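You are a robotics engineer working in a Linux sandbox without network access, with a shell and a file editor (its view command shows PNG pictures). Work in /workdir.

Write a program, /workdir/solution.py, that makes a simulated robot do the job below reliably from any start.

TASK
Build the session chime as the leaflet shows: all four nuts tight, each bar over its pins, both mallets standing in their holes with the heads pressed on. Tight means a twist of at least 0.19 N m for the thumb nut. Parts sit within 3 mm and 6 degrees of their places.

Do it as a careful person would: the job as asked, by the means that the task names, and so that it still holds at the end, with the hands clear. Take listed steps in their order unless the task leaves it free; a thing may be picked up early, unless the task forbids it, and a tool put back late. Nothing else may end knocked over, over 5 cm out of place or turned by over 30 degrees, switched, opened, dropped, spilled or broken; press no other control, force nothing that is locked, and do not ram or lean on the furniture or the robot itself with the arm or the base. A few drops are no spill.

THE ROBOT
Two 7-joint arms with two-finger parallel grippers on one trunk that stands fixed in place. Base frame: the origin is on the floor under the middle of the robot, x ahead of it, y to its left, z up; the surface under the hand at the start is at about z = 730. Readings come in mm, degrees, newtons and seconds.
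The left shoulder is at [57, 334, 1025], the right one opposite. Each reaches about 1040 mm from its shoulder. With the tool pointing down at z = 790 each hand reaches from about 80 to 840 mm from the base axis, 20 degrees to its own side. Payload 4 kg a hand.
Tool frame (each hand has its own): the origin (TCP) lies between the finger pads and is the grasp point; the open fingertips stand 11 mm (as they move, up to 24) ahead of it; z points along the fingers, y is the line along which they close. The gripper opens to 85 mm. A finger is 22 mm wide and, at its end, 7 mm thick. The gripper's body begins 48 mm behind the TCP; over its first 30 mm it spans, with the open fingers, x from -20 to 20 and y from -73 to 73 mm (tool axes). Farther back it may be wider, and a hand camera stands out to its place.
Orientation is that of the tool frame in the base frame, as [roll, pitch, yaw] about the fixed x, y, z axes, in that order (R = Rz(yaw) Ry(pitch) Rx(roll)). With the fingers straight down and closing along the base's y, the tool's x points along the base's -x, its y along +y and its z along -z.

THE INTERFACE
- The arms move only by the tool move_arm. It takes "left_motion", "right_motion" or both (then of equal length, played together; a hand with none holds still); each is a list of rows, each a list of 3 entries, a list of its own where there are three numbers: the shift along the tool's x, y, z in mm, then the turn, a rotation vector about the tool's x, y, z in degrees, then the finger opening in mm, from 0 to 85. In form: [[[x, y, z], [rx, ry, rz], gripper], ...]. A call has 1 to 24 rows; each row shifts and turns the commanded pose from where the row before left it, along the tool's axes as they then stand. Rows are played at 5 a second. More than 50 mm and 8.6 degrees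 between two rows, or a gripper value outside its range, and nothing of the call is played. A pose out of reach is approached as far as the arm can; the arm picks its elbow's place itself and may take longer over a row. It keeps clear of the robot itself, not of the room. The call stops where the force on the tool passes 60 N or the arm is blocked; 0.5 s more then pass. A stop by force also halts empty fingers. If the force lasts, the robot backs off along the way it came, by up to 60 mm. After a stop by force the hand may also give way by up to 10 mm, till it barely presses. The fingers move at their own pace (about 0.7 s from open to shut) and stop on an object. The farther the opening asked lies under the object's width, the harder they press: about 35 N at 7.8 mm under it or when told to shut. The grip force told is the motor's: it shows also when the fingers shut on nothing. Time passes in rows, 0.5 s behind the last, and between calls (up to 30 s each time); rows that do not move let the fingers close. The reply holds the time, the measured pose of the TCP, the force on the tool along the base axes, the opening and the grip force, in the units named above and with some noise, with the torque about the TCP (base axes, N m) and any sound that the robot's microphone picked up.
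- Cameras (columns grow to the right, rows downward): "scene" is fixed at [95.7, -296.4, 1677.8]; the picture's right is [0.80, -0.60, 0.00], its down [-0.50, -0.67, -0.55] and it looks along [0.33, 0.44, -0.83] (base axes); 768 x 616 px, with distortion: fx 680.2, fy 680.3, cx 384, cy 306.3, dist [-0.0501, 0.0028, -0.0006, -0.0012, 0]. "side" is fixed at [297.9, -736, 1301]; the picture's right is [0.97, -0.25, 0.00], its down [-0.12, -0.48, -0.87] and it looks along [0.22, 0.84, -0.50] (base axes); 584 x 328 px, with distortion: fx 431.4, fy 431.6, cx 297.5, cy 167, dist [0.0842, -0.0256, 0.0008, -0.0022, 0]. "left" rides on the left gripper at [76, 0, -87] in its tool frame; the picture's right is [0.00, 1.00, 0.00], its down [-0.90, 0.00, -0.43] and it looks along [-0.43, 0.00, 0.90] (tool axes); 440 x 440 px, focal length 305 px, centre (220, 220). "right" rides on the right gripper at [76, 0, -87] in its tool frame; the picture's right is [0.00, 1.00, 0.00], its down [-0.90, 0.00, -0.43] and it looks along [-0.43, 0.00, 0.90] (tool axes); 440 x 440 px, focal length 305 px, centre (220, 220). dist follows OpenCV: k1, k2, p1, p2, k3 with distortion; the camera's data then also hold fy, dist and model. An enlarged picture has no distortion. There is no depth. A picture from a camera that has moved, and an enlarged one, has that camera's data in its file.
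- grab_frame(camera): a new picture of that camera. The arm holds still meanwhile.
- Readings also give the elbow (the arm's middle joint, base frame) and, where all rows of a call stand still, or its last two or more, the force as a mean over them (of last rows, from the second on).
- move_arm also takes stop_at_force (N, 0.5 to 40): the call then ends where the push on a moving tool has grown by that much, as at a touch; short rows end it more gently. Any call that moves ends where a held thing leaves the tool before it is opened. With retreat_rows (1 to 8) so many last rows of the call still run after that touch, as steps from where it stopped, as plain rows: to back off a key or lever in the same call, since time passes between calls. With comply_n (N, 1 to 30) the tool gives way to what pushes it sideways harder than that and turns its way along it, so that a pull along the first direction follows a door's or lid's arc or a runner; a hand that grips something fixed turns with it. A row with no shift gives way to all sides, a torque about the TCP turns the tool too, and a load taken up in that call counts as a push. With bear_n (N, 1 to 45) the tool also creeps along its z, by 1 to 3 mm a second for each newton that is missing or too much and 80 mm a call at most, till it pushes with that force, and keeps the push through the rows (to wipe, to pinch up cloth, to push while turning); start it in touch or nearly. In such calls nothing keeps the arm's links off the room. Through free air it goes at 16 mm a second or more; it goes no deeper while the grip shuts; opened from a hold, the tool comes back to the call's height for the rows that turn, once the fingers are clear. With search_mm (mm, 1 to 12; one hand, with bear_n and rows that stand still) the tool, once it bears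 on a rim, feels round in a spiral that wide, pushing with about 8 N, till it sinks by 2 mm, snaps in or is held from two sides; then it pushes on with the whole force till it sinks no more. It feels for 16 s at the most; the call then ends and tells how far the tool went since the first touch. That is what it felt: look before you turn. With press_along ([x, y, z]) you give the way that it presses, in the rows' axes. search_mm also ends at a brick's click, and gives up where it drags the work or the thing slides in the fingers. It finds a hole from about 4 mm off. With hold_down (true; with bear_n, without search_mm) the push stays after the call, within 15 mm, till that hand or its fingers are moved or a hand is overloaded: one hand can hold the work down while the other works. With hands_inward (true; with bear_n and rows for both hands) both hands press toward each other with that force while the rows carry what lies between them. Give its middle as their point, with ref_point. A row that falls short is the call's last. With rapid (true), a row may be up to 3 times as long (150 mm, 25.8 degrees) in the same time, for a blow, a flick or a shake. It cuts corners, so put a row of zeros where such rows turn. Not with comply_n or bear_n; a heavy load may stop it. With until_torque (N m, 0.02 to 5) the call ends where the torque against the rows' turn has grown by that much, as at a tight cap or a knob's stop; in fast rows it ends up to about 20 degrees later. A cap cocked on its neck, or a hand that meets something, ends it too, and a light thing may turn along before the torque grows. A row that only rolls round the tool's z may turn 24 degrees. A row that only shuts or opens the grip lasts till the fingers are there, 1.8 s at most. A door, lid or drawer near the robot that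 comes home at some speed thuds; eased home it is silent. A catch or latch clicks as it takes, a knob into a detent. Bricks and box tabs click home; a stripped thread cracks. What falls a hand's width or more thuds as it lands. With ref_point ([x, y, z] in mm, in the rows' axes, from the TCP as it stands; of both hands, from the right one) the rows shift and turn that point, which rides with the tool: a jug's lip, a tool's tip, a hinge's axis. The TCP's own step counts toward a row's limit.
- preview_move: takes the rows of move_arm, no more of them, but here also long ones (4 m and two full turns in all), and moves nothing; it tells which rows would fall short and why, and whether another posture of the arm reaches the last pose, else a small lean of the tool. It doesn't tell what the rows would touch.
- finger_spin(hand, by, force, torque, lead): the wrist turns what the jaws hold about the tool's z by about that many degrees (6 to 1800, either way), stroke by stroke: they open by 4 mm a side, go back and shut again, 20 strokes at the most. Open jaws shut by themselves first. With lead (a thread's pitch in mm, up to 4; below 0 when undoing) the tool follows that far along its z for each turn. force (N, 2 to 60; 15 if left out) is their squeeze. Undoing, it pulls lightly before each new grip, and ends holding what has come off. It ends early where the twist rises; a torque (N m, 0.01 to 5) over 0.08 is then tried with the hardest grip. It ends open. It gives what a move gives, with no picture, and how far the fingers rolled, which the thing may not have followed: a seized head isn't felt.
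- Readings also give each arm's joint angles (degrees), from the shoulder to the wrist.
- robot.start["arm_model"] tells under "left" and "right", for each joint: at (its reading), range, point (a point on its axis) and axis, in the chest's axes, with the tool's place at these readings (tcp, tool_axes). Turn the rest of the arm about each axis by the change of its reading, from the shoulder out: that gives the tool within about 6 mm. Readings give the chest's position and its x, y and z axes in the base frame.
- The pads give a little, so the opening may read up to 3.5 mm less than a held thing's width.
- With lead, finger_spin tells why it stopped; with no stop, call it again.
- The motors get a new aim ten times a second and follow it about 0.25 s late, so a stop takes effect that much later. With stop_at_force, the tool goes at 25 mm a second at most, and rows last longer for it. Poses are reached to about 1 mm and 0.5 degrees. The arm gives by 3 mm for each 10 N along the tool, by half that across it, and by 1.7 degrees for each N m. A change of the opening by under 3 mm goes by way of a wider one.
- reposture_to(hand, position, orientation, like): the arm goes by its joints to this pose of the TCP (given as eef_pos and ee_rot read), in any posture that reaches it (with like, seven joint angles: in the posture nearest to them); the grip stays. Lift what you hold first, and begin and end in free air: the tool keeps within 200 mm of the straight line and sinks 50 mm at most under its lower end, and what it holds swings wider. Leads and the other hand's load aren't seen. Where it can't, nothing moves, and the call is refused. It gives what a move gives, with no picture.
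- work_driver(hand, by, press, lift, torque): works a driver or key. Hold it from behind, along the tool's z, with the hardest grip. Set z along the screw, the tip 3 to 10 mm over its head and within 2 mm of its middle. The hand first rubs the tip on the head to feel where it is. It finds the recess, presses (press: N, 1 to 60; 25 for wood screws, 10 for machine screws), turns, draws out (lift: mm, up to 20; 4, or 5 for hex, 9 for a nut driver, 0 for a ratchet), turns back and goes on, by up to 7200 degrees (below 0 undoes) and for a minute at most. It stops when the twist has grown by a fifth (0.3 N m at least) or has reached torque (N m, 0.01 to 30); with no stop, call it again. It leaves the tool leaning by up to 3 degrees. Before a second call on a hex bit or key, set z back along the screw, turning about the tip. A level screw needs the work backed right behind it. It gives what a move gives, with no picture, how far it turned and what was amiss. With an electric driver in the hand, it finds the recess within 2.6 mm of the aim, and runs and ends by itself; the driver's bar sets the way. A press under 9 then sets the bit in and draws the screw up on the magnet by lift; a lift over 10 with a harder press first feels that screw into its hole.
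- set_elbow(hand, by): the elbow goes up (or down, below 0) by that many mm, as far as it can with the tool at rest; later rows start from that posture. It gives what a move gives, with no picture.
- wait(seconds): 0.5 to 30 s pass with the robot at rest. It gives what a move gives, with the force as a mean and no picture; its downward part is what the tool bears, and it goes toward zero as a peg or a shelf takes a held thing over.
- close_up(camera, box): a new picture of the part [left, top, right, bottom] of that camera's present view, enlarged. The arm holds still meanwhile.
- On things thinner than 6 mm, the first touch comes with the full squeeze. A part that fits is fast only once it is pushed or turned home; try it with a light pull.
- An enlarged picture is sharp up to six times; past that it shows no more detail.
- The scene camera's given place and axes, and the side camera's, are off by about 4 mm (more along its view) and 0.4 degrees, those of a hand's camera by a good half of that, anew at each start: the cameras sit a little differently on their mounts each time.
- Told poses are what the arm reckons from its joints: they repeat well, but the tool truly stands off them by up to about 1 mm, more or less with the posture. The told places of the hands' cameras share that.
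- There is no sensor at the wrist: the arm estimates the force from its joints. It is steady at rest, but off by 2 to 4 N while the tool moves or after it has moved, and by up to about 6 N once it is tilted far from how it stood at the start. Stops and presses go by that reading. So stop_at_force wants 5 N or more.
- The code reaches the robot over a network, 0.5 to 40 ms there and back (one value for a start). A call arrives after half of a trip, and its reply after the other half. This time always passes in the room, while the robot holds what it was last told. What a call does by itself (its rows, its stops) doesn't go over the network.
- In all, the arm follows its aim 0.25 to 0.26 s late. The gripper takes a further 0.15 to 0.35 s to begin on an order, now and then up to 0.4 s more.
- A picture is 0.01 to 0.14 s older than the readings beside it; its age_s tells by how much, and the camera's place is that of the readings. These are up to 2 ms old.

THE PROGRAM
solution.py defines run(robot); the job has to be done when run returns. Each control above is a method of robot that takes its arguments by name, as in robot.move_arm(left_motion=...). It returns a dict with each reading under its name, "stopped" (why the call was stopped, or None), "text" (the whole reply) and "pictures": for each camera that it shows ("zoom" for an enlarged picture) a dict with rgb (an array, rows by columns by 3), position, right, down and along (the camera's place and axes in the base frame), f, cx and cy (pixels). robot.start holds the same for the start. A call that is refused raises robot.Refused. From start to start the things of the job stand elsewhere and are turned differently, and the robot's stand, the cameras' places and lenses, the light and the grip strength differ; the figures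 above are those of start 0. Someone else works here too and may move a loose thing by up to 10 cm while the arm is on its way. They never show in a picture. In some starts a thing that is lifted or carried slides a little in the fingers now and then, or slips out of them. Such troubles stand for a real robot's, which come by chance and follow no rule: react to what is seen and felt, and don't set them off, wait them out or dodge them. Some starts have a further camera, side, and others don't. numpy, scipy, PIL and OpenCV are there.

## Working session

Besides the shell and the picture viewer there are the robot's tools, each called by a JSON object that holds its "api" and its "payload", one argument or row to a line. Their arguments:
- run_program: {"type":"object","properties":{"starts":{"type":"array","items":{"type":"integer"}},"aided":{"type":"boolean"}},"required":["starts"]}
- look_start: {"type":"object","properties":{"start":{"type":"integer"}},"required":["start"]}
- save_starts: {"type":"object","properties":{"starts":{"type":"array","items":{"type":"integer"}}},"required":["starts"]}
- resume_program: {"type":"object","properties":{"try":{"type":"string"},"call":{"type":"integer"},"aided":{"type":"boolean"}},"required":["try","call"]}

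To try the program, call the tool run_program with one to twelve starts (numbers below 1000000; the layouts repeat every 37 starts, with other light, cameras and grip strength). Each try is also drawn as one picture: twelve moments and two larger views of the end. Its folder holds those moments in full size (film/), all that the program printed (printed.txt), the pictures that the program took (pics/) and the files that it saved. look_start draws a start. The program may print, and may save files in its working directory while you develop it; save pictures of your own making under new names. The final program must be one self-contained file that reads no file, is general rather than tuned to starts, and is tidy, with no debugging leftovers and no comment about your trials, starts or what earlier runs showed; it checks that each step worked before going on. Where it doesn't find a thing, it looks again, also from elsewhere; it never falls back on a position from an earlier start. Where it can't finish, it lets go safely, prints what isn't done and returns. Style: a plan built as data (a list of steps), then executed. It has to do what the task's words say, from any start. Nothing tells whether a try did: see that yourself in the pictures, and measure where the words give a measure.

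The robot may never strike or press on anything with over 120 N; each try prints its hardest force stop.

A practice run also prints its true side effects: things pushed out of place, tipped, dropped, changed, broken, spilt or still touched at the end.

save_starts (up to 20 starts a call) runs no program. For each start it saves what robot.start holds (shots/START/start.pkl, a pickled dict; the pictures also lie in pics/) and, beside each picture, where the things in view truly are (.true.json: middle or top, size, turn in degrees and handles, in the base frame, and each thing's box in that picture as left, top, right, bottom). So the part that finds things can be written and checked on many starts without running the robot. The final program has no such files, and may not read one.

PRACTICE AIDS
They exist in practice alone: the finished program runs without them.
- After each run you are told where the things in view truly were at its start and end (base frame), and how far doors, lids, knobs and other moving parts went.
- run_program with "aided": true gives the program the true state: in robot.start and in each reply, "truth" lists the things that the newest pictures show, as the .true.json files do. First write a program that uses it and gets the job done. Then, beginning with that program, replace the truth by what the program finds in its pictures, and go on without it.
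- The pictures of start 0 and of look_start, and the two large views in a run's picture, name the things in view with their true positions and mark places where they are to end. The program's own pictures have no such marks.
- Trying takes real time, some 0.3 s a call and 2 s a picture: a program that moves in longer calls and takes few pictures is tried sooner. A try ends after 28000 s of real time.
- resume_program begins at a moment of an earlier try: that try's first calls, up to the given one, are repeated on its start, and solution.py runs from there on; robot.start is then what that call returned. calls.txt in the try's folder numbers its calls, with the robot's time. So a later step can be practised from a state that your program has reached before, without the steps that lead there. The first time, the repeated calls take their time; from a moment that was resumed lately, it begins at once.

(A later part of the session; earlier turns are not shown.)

```bash
cd /workdir && wc -l src/*.py && cat src/a_core.py
```

```text
  317 src/a_core.py
  235 src/b_vision.py
  201 src/c_parts.py
  168 src/d_find.py
   29 src/dev.py
  155 src/e_plan.py
  484 src/f_job.py
   24 src/x_collect.py
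    1 src/x_none.py
  123 src/x_try.py
 1737 total
"""Builds the session chime: rails, thumb nuts, bars, mallet sticks and heads.

Lengths are in mm, angles in degrees, poses are 4 x 4 matrices in the base frame.
"""
import functools
import itertools
from collections import namedtuple

import cv2
import numpy as np
from scipy import ndimage
from scipy.spatial.transform import Rotation


class Trouble(Exception):
    """A step did not work out; it may be tried again."""


def note(*words):
    print(*words)


# ---------------------------------------------------------------- geometry

def vec(*values):
    return np.array(values, float)


UP = vec(0, 0, 1)


def unit(v):
    return v / np.maximum(np.linalg.norm(v, axis=-1, keepdims=True), 1e-9)


def rot(vector):
    return cv2.Rodrigues(np.radians(np.asarray(vector, float)))[0]


def rotvec(R):
    return Rotation.from_matrix(R).as_rotvec(degrees=True)


def frame(position=(0, 0, 0), R=np.eye(3)):
    T = np.eye(4)
    T[:3, :3], T[:3, 3] = R, position
    return T


def flat(x, y, z, yaw=0.0):
    return frame((x, y, z), rot((0, 0, yaw)))


def inv(T):
    return frame(-T[:3, :3].T @ T[:3, 3], T[:3, :3].T)


def apply(T, points):
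    return np.asarray(points, float) @ T[:3, :3].T + T[:3, 3]


def shifted(T, shift):
    return frame(T[:3, 3] + shift, T[:3, :3])


def heading(v):
    return np.degrees(np.arctan2(v[1], v[0]))


def direction(angle):
    return vec(np.cos(np.radians(angle)), np.sin(np.radians(angle)), 0)


def wrap(angle, period=360.0):
    return (angle + period / 2) % period - period / 2


def angle_between(a, b):
    return np.degrees(np.arccos(np.clip(unit(a) @ unit(b), -1, 1)))


def swing(a, b):
    """The shortest turn that takes direction a to direction b, as a rotation vector."""
    return unit(np.cross(a, b)) * angle_between(a, b)


def tool_rotation(yaw, tilt=(0, 0, 0)):
    """Fingers down with the camera toward yaw, then tilted by a level rotation vector."""
    return rot(tilt) @ rot((0, 0, yaw)) @ np.diag([1.0, -1.0, -1.0])


def yaw_and_tilt(R):
    tilt = swing(-UP, R[:, 2])
    return heading((rot(tilt).T @ R)[:, 0]), tilt


def lean(toward, angle):
    """The tilt that swings the fingers from straight down toward a heading."""
    return angle * direction(toward - 90)


# ---------------------------------------------------------------- blocks
# Solids are arrays with one row for each block: its middle, half sizes and rotation.

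NOTHING = np.empty((0, 15))


def corners(xs, ys, zs):
    return np.array(list(itertools.product(xs, ys, zs)), float)


def block(xs, ys, zs):
    ends = np.array([xs, ys, zs], float)
    return np.r_[ends.mean(1), np.abs(ends[:, 1] - ends[:, 0]) / 2, np.eye(3).ravel()][None]


def posed(pose, blocks):
    turned = pose[:3, :3] @ blocks[:, 6:].reshape(-1, 3, 3)
    return np.hstack([apply(pose, blocks[:, :3]), blocks[:, 3:6], turned.reshape(-1, 9)])


def block_corners(blocks, margin=0.0):
    signs = corners((-1, 1), (-1, 1), (-1, 1))
    return blocks[:, None, :3] + np.einsum("nij,nkj->nki", blocks[:, 6:].reshape(-1, 3, 3),
                                           signs * (blocks[:, None, 3:6] + margin))


def gap(these, those, enough=40.0):
    """A lower bound of the distance between two solids, negative where they overlap."""
    spread = lambda b: np.einsum("nij,nj->ni", np.abs(b[:, 6:].reshape(-1, 3, 3)), b[:, 3:6])
    apart = np.abs(these[:, None, :3] - those[:, :3]) - spread(these)[:, None] - spread(those)
    i, k = np.nonzero(apart.max(-1) < enough)
    if not len(i):
        return enough
    a, b = these[i], those[k]
    A, B, offset = a[:, 6:].reshape(-1, 3, 3), b[:, 6:].reshape(-1, 3, 3), b[:, :3] - a[:, :3]
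    across = np.abs(A.transpose(0, 2, 1) @ B)
    on_a = np.abs(np.einsum("nij,ni->nj", A, offset)) - a[:, 3:6] - np.einsum("nij,nj->ni", across, b[:, 3:6])
    on_b = np.abs(np.einsum("nij,ni->nj", B, offset)) - b[:, 3:6] - np.einsum("nij,ni->nj", across, a[:, 3:6])
    return min(enough, np.hstack([on_a, on_b, apart[i, k]]).max(1).min())


def shaded(points, eye, blocks):
    """Which of the points a block hides from the eye."""
    middle, size = points.mean(0), np.ptp(points, axis=0).max() + 150
    blocks = blocks[np.linalg.norm(blocks[:, :3] - middle, axis=1) - np.linalg.norm(blocks[:, 3:6], axis=1) < size]
    R, half = blocks[:, 6:].reshape(-1, 3, 3), blocks[:, 3:6] - 0.4
    start = np.einsum("nij,pni->pnj", R, points[:, None] - blocks[:, :3])
    way = np.einsum("nij,pi->pnj", R, eye - points) + 1e-9
    a, b = (-half - start) / way, (half - start) / way
    return (np.maximum(np.minimum(a, b).max(-1), 0.012) < np.maximum(a, b).min(-1)).any(1)


# ---------------------------------------------------------------- arms

ROW_SHIFT, ROW_TURN, CALL_ROWS = 40.0, 8.3, 24
STILL = [0.0, 0.0, 0.0]
WRIST_TO_TCP, ARM_SPAN = 309.5, 728.0


def fingertip(opening):
    """How far the fingertips stand ahead of the TCP."""
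    return 24.0 - 57.0 * (0.998 - np.sqrt(1 - (opening / 114.0 - 0.087) ** 2))


class Arm:
    def __init__(self, robot, name):
        self.robot, self.name = robot, name
        start = robot.start
        model = start["arm_model"][name]
        chest = frame(start["chest position"], np.array(start["chest axes"]).T)
        self.shoulder = apply(chest, model["point"][1])
        self.side = 1 if name == "left" else -1
        self.bias = np.zeros(3)
        self.read(start)
        self.aim = self.pose.copy()
        self.opening = 85.0
        self.told_mount = inv(self.pose) @ camera_frame(start["pictures"][name])
        self.focal = start["pictures"][name]["f"]
        self.mount_error = np.eye(4)

    def read(self, reply):
        get = lambda key: np.array(reply[f"{self.name}_{key}"], float)
        self.pose = frame(get("eef_pos") - self.bias,
                          Rotation.from_euler("xyz", get("ee_rot"), degrees=True).as_matrix())
        self.joints, self.force, self.moment = get("joint angles"), get("ft_force"), get("moment")
        self.width, self.elbow = float(get("grip_width")), get("elbow")
        self.stopped, self.text, self.reply = reply["stopped"], reply["text"], reply

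    @property
    def position(self):
        return self.pose[:3, 3]

    def stretch(self, pose):
        return np.linalg.norm(apply(pose, (0, 0, -WRIST_TO_TCP)) - self.shoulder)

    def reaches(self, pose, margin=0.0):
        return 270 < self.stretch(pose) < ARM_SPAN - margin

    def azimuth(self, point):
        return heading(point - self.shoulder)

    def twist(self, pose):
        """The tool's yaw counted from the middle of the last joint's range."""
        return wrap(yaw_and_tilt(pose[:3, :3])[0] - self.azimuth(pose[:3, 3]) + 22 * self.side)

    def present_twist(self, pose):
        """The twist at a pose on the present way, which may lie past half a turn."""
        if abs(wrap(self.twist(pose) - self.twist(self.pose))) > 20:
            return self.twist(pose)
        by_joint = -self.side * self.joints[6]
        return by_joint + wrap(self.twist(pose) - by_joint)

    def path(self, start, goal, step=ROW_SHIFT):
        """Poses on the straight line to the goal; the wrist turns through the middle of its range."""
        (yaw0, tilt0), (yaw1, tilt1) = yaw_and_tilt(start[:3, :3]), yaw_and_tilt(goal[:3, :3])
        turn = wrap(yaw1 - yaw0)
        if abs(turn) > 20:
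            turn += 360 * round((self.twist(goal) - self.present_twist(start) - turn) / 360)
        shift = goal[:3, 3] - start[:3, 3]
        count = int(np.ceil(max(1e-3, np.linalg.norm(shift) / step,
                                np.hypot(turn, np.linalg.norm(tilt1 - tilt0)) / (ROW_TURN - 0.3))))
        return [frame(start[:3, 3] + s * shift, tool_rotation(yaw0 + s * turn, tilt0 + s * (tilt1 - tilt0)))
                for s in np.arange(1, count + 1) / count]

    def rows(self, poses):
        rows, last = [], self.aim
        for pose in poses:
            step = inv(last) @ pose
            rows.append([step[:3, 3].tolist(), rotvec(step[:3, :3]).tolist(), float(self.opening)])
            last = pose
        return rows

    def play(self, poses, **options):
        """Sends the poses as rows; False if the motion was stopped on the way."""
        for first in range(0, len(poses), CALL_ROWS):
            part = poses[first:first + CALL_ROWS]
            self.read(self.robot.move_arm(**{f"{self.name}_motion": self.rows(part)}, **options))
            self.aim = part[-1]
            off = inv(self.aim) @ self.pose
            trace(self, options)
            if self.stopped or "bear_n" in options or "comply_n" in options:
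                self.aim = self.pose.copy()
            elif np.linalg.norm(off[:3, 3]) > 8 or np.linalg.norm(rotvec(off[:3, :3])) > 3:
                self.aim = self.pose.copy()
                return False
            if self.stopped:
                return False
        if len(poses) > 2 and poses[-3] is poses[-1]:
            off = inv(self.aim) @ self.pose
            share = 0.9 if np.linalg.norm(off[:3, 3]) > 1.2 else 0.4
            self.aim = self.aim @ frame(share * off[:3, 3], rot(0.4 * rotvec(off[:3, :3])))
        return True

    def route(self, goals, step=ROW_SHIFT):
        poses, last = [], self.aim
        for goal in goals:
            poses += self.path(last, goal, step)[:-1] + [goal, goal]
            last = goal
        return poses

    def go(self, *goals, opening=None, step=ROW_SHIFT):
        if opening is not None:
            self.opening = opening
        if not self.play(self.route(goals, step) + [goals[-1]]):
            raise Trouble(f"the {self.name} arm did not get there ({self.stopped or 'out of reach'})")

    def settle(self, goal, points, tolerance=0.45):
        """Goes to the goal and corrects till the points, given in the tool's frame, stand over their places."""
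        self.go(goal, step=15)
        for _ in range(6):
            miss = apply(goal, points) - apply(self.pose, points)
            if np.linalg.norm(miss[:, :2], axis=1).max() < tolerance:
                return
            askew = np.linalg.norm(miss[0, :2] - miss[-1, :2]) > 1.3 * tolerance
            turn = rot(0.8 * rotvec(goal[:3, :3] @ self.pose[:3, :3].T) * askew)
            aim = frame(self.aim[:3, 3] + 0.8 * miss.mean(0), turn @ self.aim[:3, :3])
            self.play([shifted(aim, 2 * UP), aim, aim, aim])

    def feel(self, shift, force=7.0, step=2.0):
        """Moves slowly by the shift; True if the hand touched something on the way."""
        goal = shifted(self.aim, shift)
        return not self.play(self.route([goal], step), stop_at_force=force)

    def grip(self, opening):
        self.opening = opening
        self.play([self.aim])

    def call(self, control, **arguments):
        self.read(getattr(self.robot, control)(hand=self.name, **arguments))
        self.aim = self.pose.copy()
        trace(self, control)

    def camera(self, pose=None):
        return (self.pose if pose is None else pose) @ self.told_mount @ self.mount_error

    def look(self, points=None, margin=8.0):
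        """A picture from the hand's camera, enlarged round the points if any are given."""
        box = None
        if points is not None:
            seen = apply(inv(self.camera()), np.atleast_2d(points))
            depth = np.maximum(seen[:, 2:], 20)
            pixels = np.clip(220 + self.focal * seen[:, :2] / depth, 0, 440)
            low, high = pixels.min(0), pixels.max(0)
            half = int(np.clip((high - low).max() / 2 + self.focal * margin / depth.mean(), 37, 220))
            u, v = np.clip(np.round((low + high) / 2).astype(int), half, 440 - half).tolist()
            box = [u - half, v - half, u + half, v + half] if half < 200 else None
        if box:
            picture = self.robot.close_up(camera=self.name, box=box)["pictures"]["zoom"]
        else:
            picture = self.robot.grab_frame(camera=self.name)["pictures"][self.name]
        return View(picture, self)


def camera_frame(picture):
    R = np.column_stack([picture["right"], picture["down"], picture["along"]])
    return frame(picture["position"], Rotation.from_matrix(R).as_matrix())
```

```bash
cd /workdir && cat src/b_vision.py src/c_parts.py
```

```text
# ---------------------------------------------------------------- pictures

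class View:
    """One picture of a hand's camera, with what is needed to measure in it."""

    def __init__(self, picture, arm):
        self.picture, self.rgb, self.arm = picture, picture["rgb"], arm
        self.f, self.centre = picture["f"], vec(picture["cx"], picture["cy"]) - 0.5
        self.tool = frame(arm.position, camera_frame(picture)[:3, :3] @ arm.told_mount[:3, :3].T)
        self.told, self.opening = self.tool @ arm.told_mount, arm.width
        self.tone = np.log(self.rgb.astype(np.float32) + 14)
        self.slopes = {}
        self.masks = {}

    @property
    def camera(self):
        return self.told @ self.arm.mount_error

    def project(self, points, camera=None):
        seen = apply(inv(self.camera if camera is None else camera), points)
        return self.centre + self.f * seen[..., :2] / np.maximum(seen[..., 2:], 5)

    def rays(self, pixels):
        flat_rays = (np.asarray(pixels, float) - self.centre) / self.f
        return np.concatenate([flat_rays, np.ones_like(flat_rays[..., :1])], -1) @ self.camera[:3, :3].T

    def on_level(self, pixels, z):
        rays, eye = self.rays(pixels), self.camera[:3, 3]
        return eye + rays * (z - eye[2]) / np.minimum(rays[..., 2:], -1e-3)

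    def scale(self, point):
        """Pixels to a millimetre at that point."""
        return self.f / max(apply(inv(self.camera), point)[2], 20)

    def clear(self):
        """Where the picture is not covered by the hand's own fingers."""
        if "hand" not in self.masks:
            mask = np.ones(self.rgb.shape[:2], np.uint8)
            for solid in finger_solids(self.opening):
                self.blank(mask, apply(self.tool, solid))
            mask[:2], mask[-2:], mask[:, :2], mask[:, -2:] = 0, 0, 0, 0
            self.masks["hand"] = mask
        return self.masks["hand"]

    def blank(self, mask, points):
        hull = cv2.convexHull(np.clip(self.project(points), -9000, 9000).astype(np.int32))
        cv2.fillConvexPoly(mask, hull, 0)

    def sees(self, pixels):
        return sample(self.clear(), pixels, cv2.INTER_NEAREST) > 0

    def edge_strength(self, pixels, normals, signs, blur):
        """How sharply the colour steps across each pixel along its normal.

        Where signs is 1, only a step to a lighter tone counts.
        """
        blur = round(blur, 1)
        if blur not in self.slopes:
            smooth = cv2.GaussianBlur(self.tone, (0, 0), blur)
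            self.slopes[blur] = [cv2.Sobel(smooth, cv2.CV_32F, *order, scale=0.32 * np.hypot(blur, 0.9))
                                 for order in ((1, 0), (0, 1))]
        gx, gy = (sample(slope, pixels) for slope in self.slopes[blur])
        nx, ny = normals[..., :1], normals[..., 1:]
        across, along = gx * nx + gy * ny, gy * nx - gx * ny
        size = lambda g: np.sqrt((g ** 2).mean(-1) + 3 * g.var(-1))
        strength = np.maximum(size(across) - 0.7 * size(along), 0)
        return strength * ((signs == 0) | (across.sum(-1) > 0))


def sample(image, pixels, way=cv2.INTER_LINEAR):
    pixels = np.asarray(pixels, np.float32)
    shape, count = pixels.shape[:-1], pixels.size // 2
    grid = np.zeros((count // 1024 + 1, 1024, 2), np.float32)
    grid.reshape(-1, 2)[:count] = pixels.reshape(-1, 2)
    values = cv2.remap(image, grid, None, way, borderMode=cv2.BORDER_CONSTANT)
    return values.reshape(-1, *image.shape[2:])[:count].reshape(shape + image.shape[2:])


def finger_solids(opening):
    """Convex pieces, a little oversize, that enclose the gripper as its camera sees it."""
    tip, half = fingertip(opening), opening / 2
    solids = [corners((-22, 22), (-45, 45), (-70, -44))]
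    for side in (-1, 1):
        y = lambda *values: [side * (half + v) for v in values]
        solids.append(corners((-12, 12), y(-1, 8), (tip + 1.5, tip - 40)))
        solids.append(corners((-9, 9), y(0, 16), (tip - 6, tip - 45)))
        solids.append(np.vstack([corners((-15, 15), y(0, 27), (tip - 37, tip - 58)),
                                 corners((-21, 21), (side * 8, side * 75), (-50, -70))]))
    return solids


# ---------------------------------------------------------------- edge models
# A model is a function of the eye's place in the part's frame. It returns the part's visible
# edges, one row for each sample: point, direction across the edge, sign and weight.

def edge_rows(points, across, sign, weight):
    rows = np.empty((len(points), 8))
    rows[:, :3], rows[:, 3:6], rows[:, 6], rows[:, 7] = points, across, sign, weight
    return rows


def line(a, b, sign=0, weight=1.0, gap=4.0):
    a, b = np.asarray(a, float), np.asarray(b, float)
    count = max(2, int(np.linalg.norm(b - a) / gap))
    return edge_rows(a + np.outer((np.arange(count) + 0.5) / count, b - a), unit(b - a), sign, weight)


def ring(x, y, z, radius, sign=0, weight=1.0, count=20):
    """A level circle; with sign 1 it is darker inside, with -1 lighter."""
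    t = (np.arange(count) + 0.5) * 2 * np.pi / count
    out = np.column_stack([np.cos(t), np.sin(t), 0 * t])
    return edge_rows(vec(x, y, z) + radius * out, np.cross(UP, out) * (sign or 1), abs(sign), weight)


def near_half(rows, eye):
    centre = rows[:, :3].mean(0)
    out = rows[:, :3] - centre
    return rows[((eye - rows[:, :3]) * out).sum(1) > 0.25 * np.linalg.norm(out[0]) * np.linalg.norm((eye - centre)[:2])]


def flanks(x, y, z0, z1, radius, eye, sign=0, weight=1.0, gap=2.0):
    """The two outline edges of an upright cylinder."""
    toward = (eye - (x, y, 0))[:2]
    distance = np.linalg.norm(toward)
    if distance < 3 * radius:
        return np.empty((0, 8))
    rows = []
    for side in (-1, 1):
        foot = vec(x, y, 0) + radius * direction(heading(toward) + side * np.degrees(np.arccos(radius / distance)))
        ends = (foot + z0 * UP, foot + z1 * UP)[::side]
        rows.append(line(*ends, sign, weight, gap))
    return np.vstack(rows)


def outline(x0, x1, y0, y1, z, sign=0, weight=1.0, gap=4.0):
    points = [(x0, y0, z), (x1, y0, z), (x1, y1, z), (x0, y1, z)]
    return np.vstack([line(points[i], points[(i + 1) % 4], sign, weight, gap / (1 + i % 2)) for i in range(4)])


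def skirt(x0, x1, y0, y1, z, eye, weight=0.5, gap=4.0):
    """The lower edges of those sides of a block that face the eye."""
    rows = outline(x0, x1, y0, y1, z, 0, weight, gap)
    out, sight = np.cross(rows[:, 3:6], UP), unit(eye - rows[:, :3])
    return rows[(out * sight).sum(1) > 0.12]


# ---------------------------------------------------------------- fitting

def nudged(pose, change):
    return pose @ frame(change[:3], rot(change[3:]))


def visible_edges(view, model, pose, hidden=()):
    """The model's samples in the picture: rows, pixels and the normals there."""
    rows = model(apply(inv(pose), view.camera[:3, 3]))
    points = apply(pose, rows[:, :3])
    pixels = view.project(points)
    tangents = unit(view.project(points + 0.2 * rows[:, 3:6] @ pose[:3, :3].T) - pixels)
    keep = view.sees(pixels) & (apply(inv(view.camera), points)[:, 2] > 20)
    if len(hidden) and keep.any():
        keep[keep] = ~shaded(points[keep], view.camera[:3, 3], hidden)
    return rows[keep], pixels[keep], np.column_stack([-tangents[keep, 1], tangents[keep, 0]])


def saturate(strength):
    return strength ** 2 / (strength ** 2 + 0.09 ** 2)


def pixel_motion(view, pose, points):
    """How the points' pixels move with each of the pose's six freedoms."""
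    base = view.project(apply(pose, points))
    return np.stack([(view.project(apply(nudged(pose, 0.01 * e), points)) - base) / 0.01 for e in np.eye(6)], -1)


def sweep(views, model, pose, spans, step, hidden=()):
    """The best pose on a grid of shifts and turns; spans gives the reach of each freedom."""
    size = np.abs(model(vec(0, 0, 1000))[:, :3]).max()
    steps = [step] * 3 + [np.degrees(step / size)] * 3
    grid = np.array(list(itertools.product(*[np.arange(-round(span / s), round(span / s) + 1) * s
                                             for span, s in zip(spans, steps)])))
    total = np.zeros(len(grid))
    for view in views:
        rows, pixels, normals = visible_edges(view, model, pose, hidden)
        if len(rows) < 4:
            continue
        some = slice(None, None, max(1, len(rows) * len(grid) // 400000))
        rows, pixels, normals = rows[some], pixels[some], normals[some]
        moved = pixels + np.einsum("nak,gk->gna", pixel_motion(view, pose, rows[:, :3]), grid)
        blur = np.clip(0.45 * step * view.scale(pose[:3, 3]), 0.8, 4)
        total += saturate(view.edge_strength(moved, normals, rows[:, 6], blur)) @ rows[:, 7] * some.step
    return nudged(pose, grid[np.argmax(total)])


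def edge_offsets(view, rows, pixels, normals, reach):
    """How far along its normal the picture's edge lies from each sample, and how clear it is."""
    steps = np.arange(-np.ceil(2 * reach) - 1, np.ceil(2 * reach) + 2) / 2
    tangents = np.column_stack([normals[:, 1], -normals[:, 0]])
    spots = pixels[:, None] + steps[:, None] * normals[:, None]
    profile = sum(view.edge_strength(spots + k * tangents[:, None], normals[:, None], rows[:, 6:7], 0.9)
                  for k in (-1, 0, 1)) / 3
    left, middle, right = profile[:, :-2], profile[:, 1:-1], profile[:, 2:]
    merit = np.sqrt(middle) * (middle >= left) * (middle > right) * np.exp(-(steps[1:-1] / reach) ** 2)
    best = (np.arange(len(rows)), merit.argmax(1))
    bend = np.minimum(left[best] - 2 * middle[best] + right[best], -1e-9)
    offsets = steps[1:-1][best[1]] + np.clip(0.25 * (left[best] - right[best]) / bend, -0.3, 0.3)
    return offsets, saturate(middle[best]) * (merit[best] > 0)


def refine(views, model, pose, loose, reach=1.5, hidden=()):
    """Moves the pose till the model's edges lie on those in the pictures.

    loose tells how far each freedom may plausibly be off. Returns the pose and the share
    of the visible edges that were found where the model has them.
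    """
    loose, change, share = np.maximum(np.asarray(loose, float), 1e-4), np.zeros(6), 0.0
    for width in reach * vec(1, 1, 0.6, 0.4, 0.3, 0.3):
        H, g = np.diag(loose ** -2), -change * loose ** -2
        found = count = 0.0
        for view in views:
            now = nudged(pose, change)
            rows, pixels, normals = visible_edges(view, model, now, hidden)
            if len(rows) < 4:
                continue
            span = max(1.6, width * view.scale(now[:3, 3]))
            offsets, clarity = edge_offsets(view, rows, pixels, normals, span)
            J = np.einsum("nak,na->nk", pixel_motion(view, now, rows[:, :3]), normals)
            weights = rows[:, 7] * clarity / (1 + (offsets / (0.5 * span)) ** 2)
            H, g = H + (J.T * weights) @ J, g + (J.T * weights) @ offsets
            found += (rows[:, 7] * clarity * (np.abs(offsets) < 0.7 * span)).sum()
            count += rows[:, 7].sum()
        change += np.linalg.solve(H, g)
        share = found / max(count, 25)
    return nudged(pose, change), share


# ---------------------------------------------------------------- the kit
# Each part's frame lies in the middle of its top face, x along its length.

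TABLE, RACK_HEIGHT, STAND_HEIGHT, STICK_FOOT = 730.0, 14.0, 31.0, 6.0
BOX_HEIGHT, STUD_HEIGHT, HOLE_DEPTH = 36.0, 20.0, 24.0
STUDS = [(x, side * y) for side in (1, -1) for x, y in ((-164.3, 43.4), (127.2, 27.8))]
MALLET_HOLES = [(168.4, 30.0), (168.4, -30.0)]
RAIL_HEIGHT, RAIL_HOLE, FELT, PIN_PITCH, PIN_HEIGHT = 12.0, 146.0, 1.5, 36.0, 15.0
BAR_HEIGHT, BAR_HOLE = 6.0, 0.2765
NUT_HEIGHT, HEAD_HEIGHT, STICK_LENGTH, TENON = 15.0, 22.0, 147.0, 12.0
LEAFLET_WIDTH, LEAFLET_HEIGHT, LEAFLET_LEAN = 420.6, 300.0, 30.0
PAD_OPENING = 40.0


def stud_edges(x, y, eye, lowest=2.0):
    return np.vstack([ring(x, y, STUD_HEIGHT, 2.0, count=14), flanks(x, y, lowest, STUD_HEIGHT - 2, 3.05, eye)])


def box_edges(eye):
    rim = outline(-186.2, 186.2, -61.7, 61.7, -0.5, weight=0.6)
    far = (np.cross(rim[:, 3:6], UP) * (eye - rim[:, :3])).sum(1) < 0
    rim[~far, 7] = 0.15
    rows = [rim, outline(-144.2, 106.9, -15.9, 15.9, 0, weight=0.1),
            skirt(-186.2, 186.2, -61.7, 61.7, 0.5 - BOX_HEIGHT, eye, 0.15)]
    rows += [ring(x, y, 0, 6.7, 1, count=28) for x, y in MALLET_HOLES]
    return np.vstack(rows + [stud_edges(x, y, eye) for x, y in STUDS])


def rail_edges(eye):
    rows = [outline(-160, 160, -9.9, 9.9, 0, weight=0.7), outline(-124, 124, -5, 5, FELT, 1),
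            skirt(-160, 160, -9.9, 9.9, -RAIL_HEIGHT, eye, 0.3)]
    rows += [ring(x, 0, 0, 3.4, 1) for x in (-RAIL_HOLE, RAIL_HOLE)]
    for x in PIN_PITCH * np.arange(-3, 4):
        rows += [ring(x, 0, PIN_HEIGHT + 0.3, 1.2, weight=0.6, count=10), flanks(x, 0, 3, 11, 2.5, eye),
                 near_half(ring(x, 0, FELT, 2.5, count=12), eye)]
    return np.vstack(rows)


def bar_edges(length):
    def edges(eye):
        x = length / 2
        return np.vstack([outline(-x, x, -11, 11, 0), skirt(-x, x, -11, 11, -BAR_HEIGHT, eye, 0.3)]
                         + [ring(side * BAR_HOLE * length, 0, 0, 3.25, 1) for side in (-1, 1)])
    return edges


def nut_edges(eye):
    return np.vstack([ring(0, 0, 0, 11.8, count=36), ring(0, 0, 0, 3.3, 1, 1.5),
                      near_half(ring(0, 0, -10, 12.5, weight=0.5, count=36), eye),
                      flanks(0, 0, -9, -1, 12.5, eye, weight=0.5)])


def head_edges(eye):
    return np.vstack([ring(0, 0, 0, 11.8, count=36), flanks(0, 0, -12, -6, 13.3, eye, weight=0.6, gap=1.5),
                      near_half(ring(0, 0, -15.3, 12.85, weight=0.6, count=36), eye)])


def stick_edges(eye):
    return np.vstack([ring(0, 0, 0, 2.0, count=14), flanks(0, 0, -11, -3, 3.0, eye),
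                      ring(0, 0, -TENON, 4.45, weight=0.5), flanks(0, 0, -70, -16, 4.45, eye, gap=3),
                      near_half(ring(0, 0, -74.4, 5.45, count=24), eye), flanks(0, 0, -144, -78, 5.45, eye, gap=3)])


def leaflet_edges(eye):
    """The leaflet's frame lies in the middle of its lower edge; it leans toward x."""
    side, top = vec(0, LEAFLET_WIDTH / 2, 0), rot((0, LEAFLET_LEAN, 0)) @ UP * 0.8 * LEAFLET_HEIGHT
    return np.vstack([line(-side, side), line(-side, top - side), line(side, top + side)])


def pad_edges(eye):
    """The light side faces of the finger pads, in the tool's frame, at PAD_OPENING."""
    rows = []
    for side in (-1, 1):
        rows += [line((11, side * y, -13), (11, side * y, 18), gap=1.5) for y in (21.68, 26.64)]
        rows += [line((11, side * 22, z), (11, side * 26.3, z), gap=0.6) for z in (-14.15, 19.7)]
    return np.vstack(rows)


# Colours are lightness, redness and yellowness as seen against the table's. A colour test
# gives about 1 for the part and 0 for the table.

def coloured(*colour):
    size = lambda c: np.linalg.norm(c * vec(0.12, 1, 1), axis=-1)
    return lambda seen: 1 - size(seen - vec(*colour)) / size(vec(*colour))


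def walnut(seen):
    tint = cv2.GaussianBlur(seen, (0, 0), 2) @ vec(0, 1.5, -1)
    return np.minimum(tint / 0.13, 3 - tint / 0.13) * (seen[..., 1] > -0.06)


def black(seen):
    return seen[..., 0] / -1.1


def felt_on_wood(seen):
    dark_line = cv2.morphologyEx(seen[..., 0], cv2.MORPH_BLACKHAT, np.ones((11, 11), np.uint8))
    return np.minimum(dark_line / 0.8, cv2.dilate(seen[..., 2], np.ones((7, 7), np.uint8)) / 0.14)


def paper(seen):
    return np.maximum(coloured(0.2, -0.1, -0.22)(seen), (0.3 * seen[..., 0] - seen[..., 2]) / 0.25)


def brass(seen):
    return np.maximum(coloured(0.2, 0.07, 0.57)(seen), seen[..., 0] / 0.6)


class Kind:
    """A sort of part: its looks, its bulk and how it is gripped.

    The pads centre on the waist and the fingertips reach to the depth; both count from the top.
    The mouths are the points underneath that have to meet their pins or holes.
    """

    def __init__(self, name, edges, size, colour, waist=0.0, depth=0.0, grip=None, holes=0.0, upper=()):
        self.name, self.edges, self.colour, self.waist, self.depth = name, edges, colour, waist, depth
        self.length, self.width, self.height = size
        self.grip = grip or self.width
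        self.round = self.length == self.width
        x, y = self.length / 2, self.width / 2
        self.solid = np.vstack([block((-x, x), (-y, y), (-self.height, 0)), *upper])
        self.corners = block_corners(self.solid[:1])[0]
        self.mouths = corners((-holes, holes), (0,), (-self.height,))


BAR_COLOURS = {"red": (-0.28, 0.81, 0.32), "orange": (-0.2, 0.51, 1.03), "yellow": (0.08, 0.04, 0.94),
               "green": (-0.46, -0.86, 0.06), "blue": (-0.26, -0.49, -1.07), "purple": (-0.09, 0.28, -0.66),
               "pink": (0.24, 0.39, -0.19)}
BARS = [Kind(f"{name} bar", bar_edges(150 - 7 * i), (150 - 7 * i, 22, BAR_HEIGHT), coloured(*colour), 3, 6,
             holes=BAR_HOLE * (150 - 7 * i))
        for i, (name, colour) in enumerate(BAR_COLOURS.items())]
BOX = Kind("box", box_edges, (372.4, 123.4, BOX_HEIGHT), walnut,
           upper=[block((x - 3, x + 3), (y - 3, y + 3), (0, STUD_HEIGHT)) for x, y in STUDS])
RAIL = Kind("rail", rail_edges, (320, 20, RAIL_HEIGHT), felt_on_wood, 6, 9.5, holes=RAIL_HOLE,
            upper=[block((x - 2.5, x + 2.5), (-2.5, 2.5), (0, PIN_HEIGHT)) for x in PIN_PITCH * np.arange(-3, 4)])
NUT = Kind("nut", nut_edges, (25, 25, NUT_HEIGHT), brass, 5, 11)
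STICK = Kind("stick", stick_edges, (11, 11, STICK_LENGTH), black, 26, 44, 8.7)
HEAD = Kind("head", head_edges, (26.6, 26.6, HEAD_HEIGHT), coloured(0.3, -0.1, -0.24), 9, 18)
KIT = {RAIL: 2, NUT: 4, **dict.fromkeys(BARS, 1), STICK: 2, HEAD: 2}


class Part:
    def __init__(self, kind, pose):
        self.kind, self.pose = kind, pose

    @property
    def solid(self):
        return posed(self.pose, self.kind.solid)


# ---------------------------------------------------------------- the hand camera's mount

def fit_mount(arm, pad_view, box_views, box):
    """Corrects the camera's mount by the pads and by views of the box; returns the box's pose."""
    pad_view.masks["hand"] = np.pad(np.ones((434, 434), np.uint8), 3)
    loose = np.r_[[2.5] * 3, [0.25] * 3, 8, 8, 3, 0.02, 0.02, 3]
    change = np.zeros(12)
    start = sweep([pad_view], pad_edges, pad_view.tool, (4, 4, 4, 0, 0, 0), 0.5)
    change[:3] = pad_view.told[:3, :3].T @ (pad_view.tool - start)[:3, 3]
    for width in (2.0, 1.5, 1.0, 0.7, 0.5, 0.4, 0.4):
        arm.mount_error = nudged(np.eye(4), change[:6])
        H, g = np.diag(loose ** -2), -change * loose ** -2
        for view in [pad_view] + box_views:
            on_pads = view is pad_view
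            pose = view.tool if on_pads else nudged(box, change[6:])
            rows, pixels, normals = visible_edges(view, pad_edges if on_pads else box_edges, pose)
            if len(rows) < 20:
                continue
            scale = view.scale(apply(pose, rows[:, :3].mean(0)))
            span = max(1.6, width * scale * (0.4 if on_pads else 1))
            offsets, clarity = edge_offsets(view, rows, pixels, normals, span)
            J = np.einsum("nak,na->nk", pixel_motion(view, pose, rows[:, :3]), normals)
            points = apply(pose, rows[:, :3])
            by_camera = np.stack([((view.project(points, nudged(view.camera, 0.01 * e)) - pixels) * normals).sum(1)
                                  for e in np.eye(6)], 1) / 0.01
            J = np.hstack([by_camera, 0 * J if on_pads else J, by_camera])
            weights = rows[:, 7] * clarity / (1 + (offsets / (0.5 * span)) ** 2)
            A, b = (J.T * weights) @ J, (J.T * weights) @ offsets
            wobble = np.r_[[0.1] * 3, [0.01] * 3] if on_pads else np.r_[[0.3] * 3, [0.05] * 3]
            share = A[:12, 12:] @ np.linalg.inv(A[12:, 12:] + np.diag(wobble ** -2))
            H, g = H + A[:12, :12] - share @ A[12:, :12], g + b[:12] - share @ b[12:]
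        change += np.linalg.solve(H, g)
    arm.mount_error = nudged(np.eye(4), change[:6])
    return nudged(box, change[6:])


def supports(parts):
    """The rack under the bars and the stand round the sticks."""
    blocks = [NOTHING]
    for part in parts:
        if part.kind in BARS and part.pose[2, 3] > TABLE + RACK_HEIGHT:
            for x in BAR_HOLE * part.kind.length * vec(-1, 1):
                blocks.append(posed(part.pose, block((x - 7, x + 7), (-44, 44), (-BAR_HEIGHT - RACK_HEIGHT, -BAR_HEIGHT))))
                blocks.append(posed(part.pose, block((x - 2.5, x + 2.5), (-2.5, 2.5), (-BAR_HEIGHT, 3))))
    sticks = [part.pose[:3, 3] for part in parts if part.kind is STICK]
    for a, b in zip(sticks, sticks[::-1]):
        blocks.append(posed(flat(*a[:2], TABLE, heading(b - a)), block((-27, 27), (-26, 26), (0, STAND_HEIGHT))))
    return np.vstack(blocks)
```

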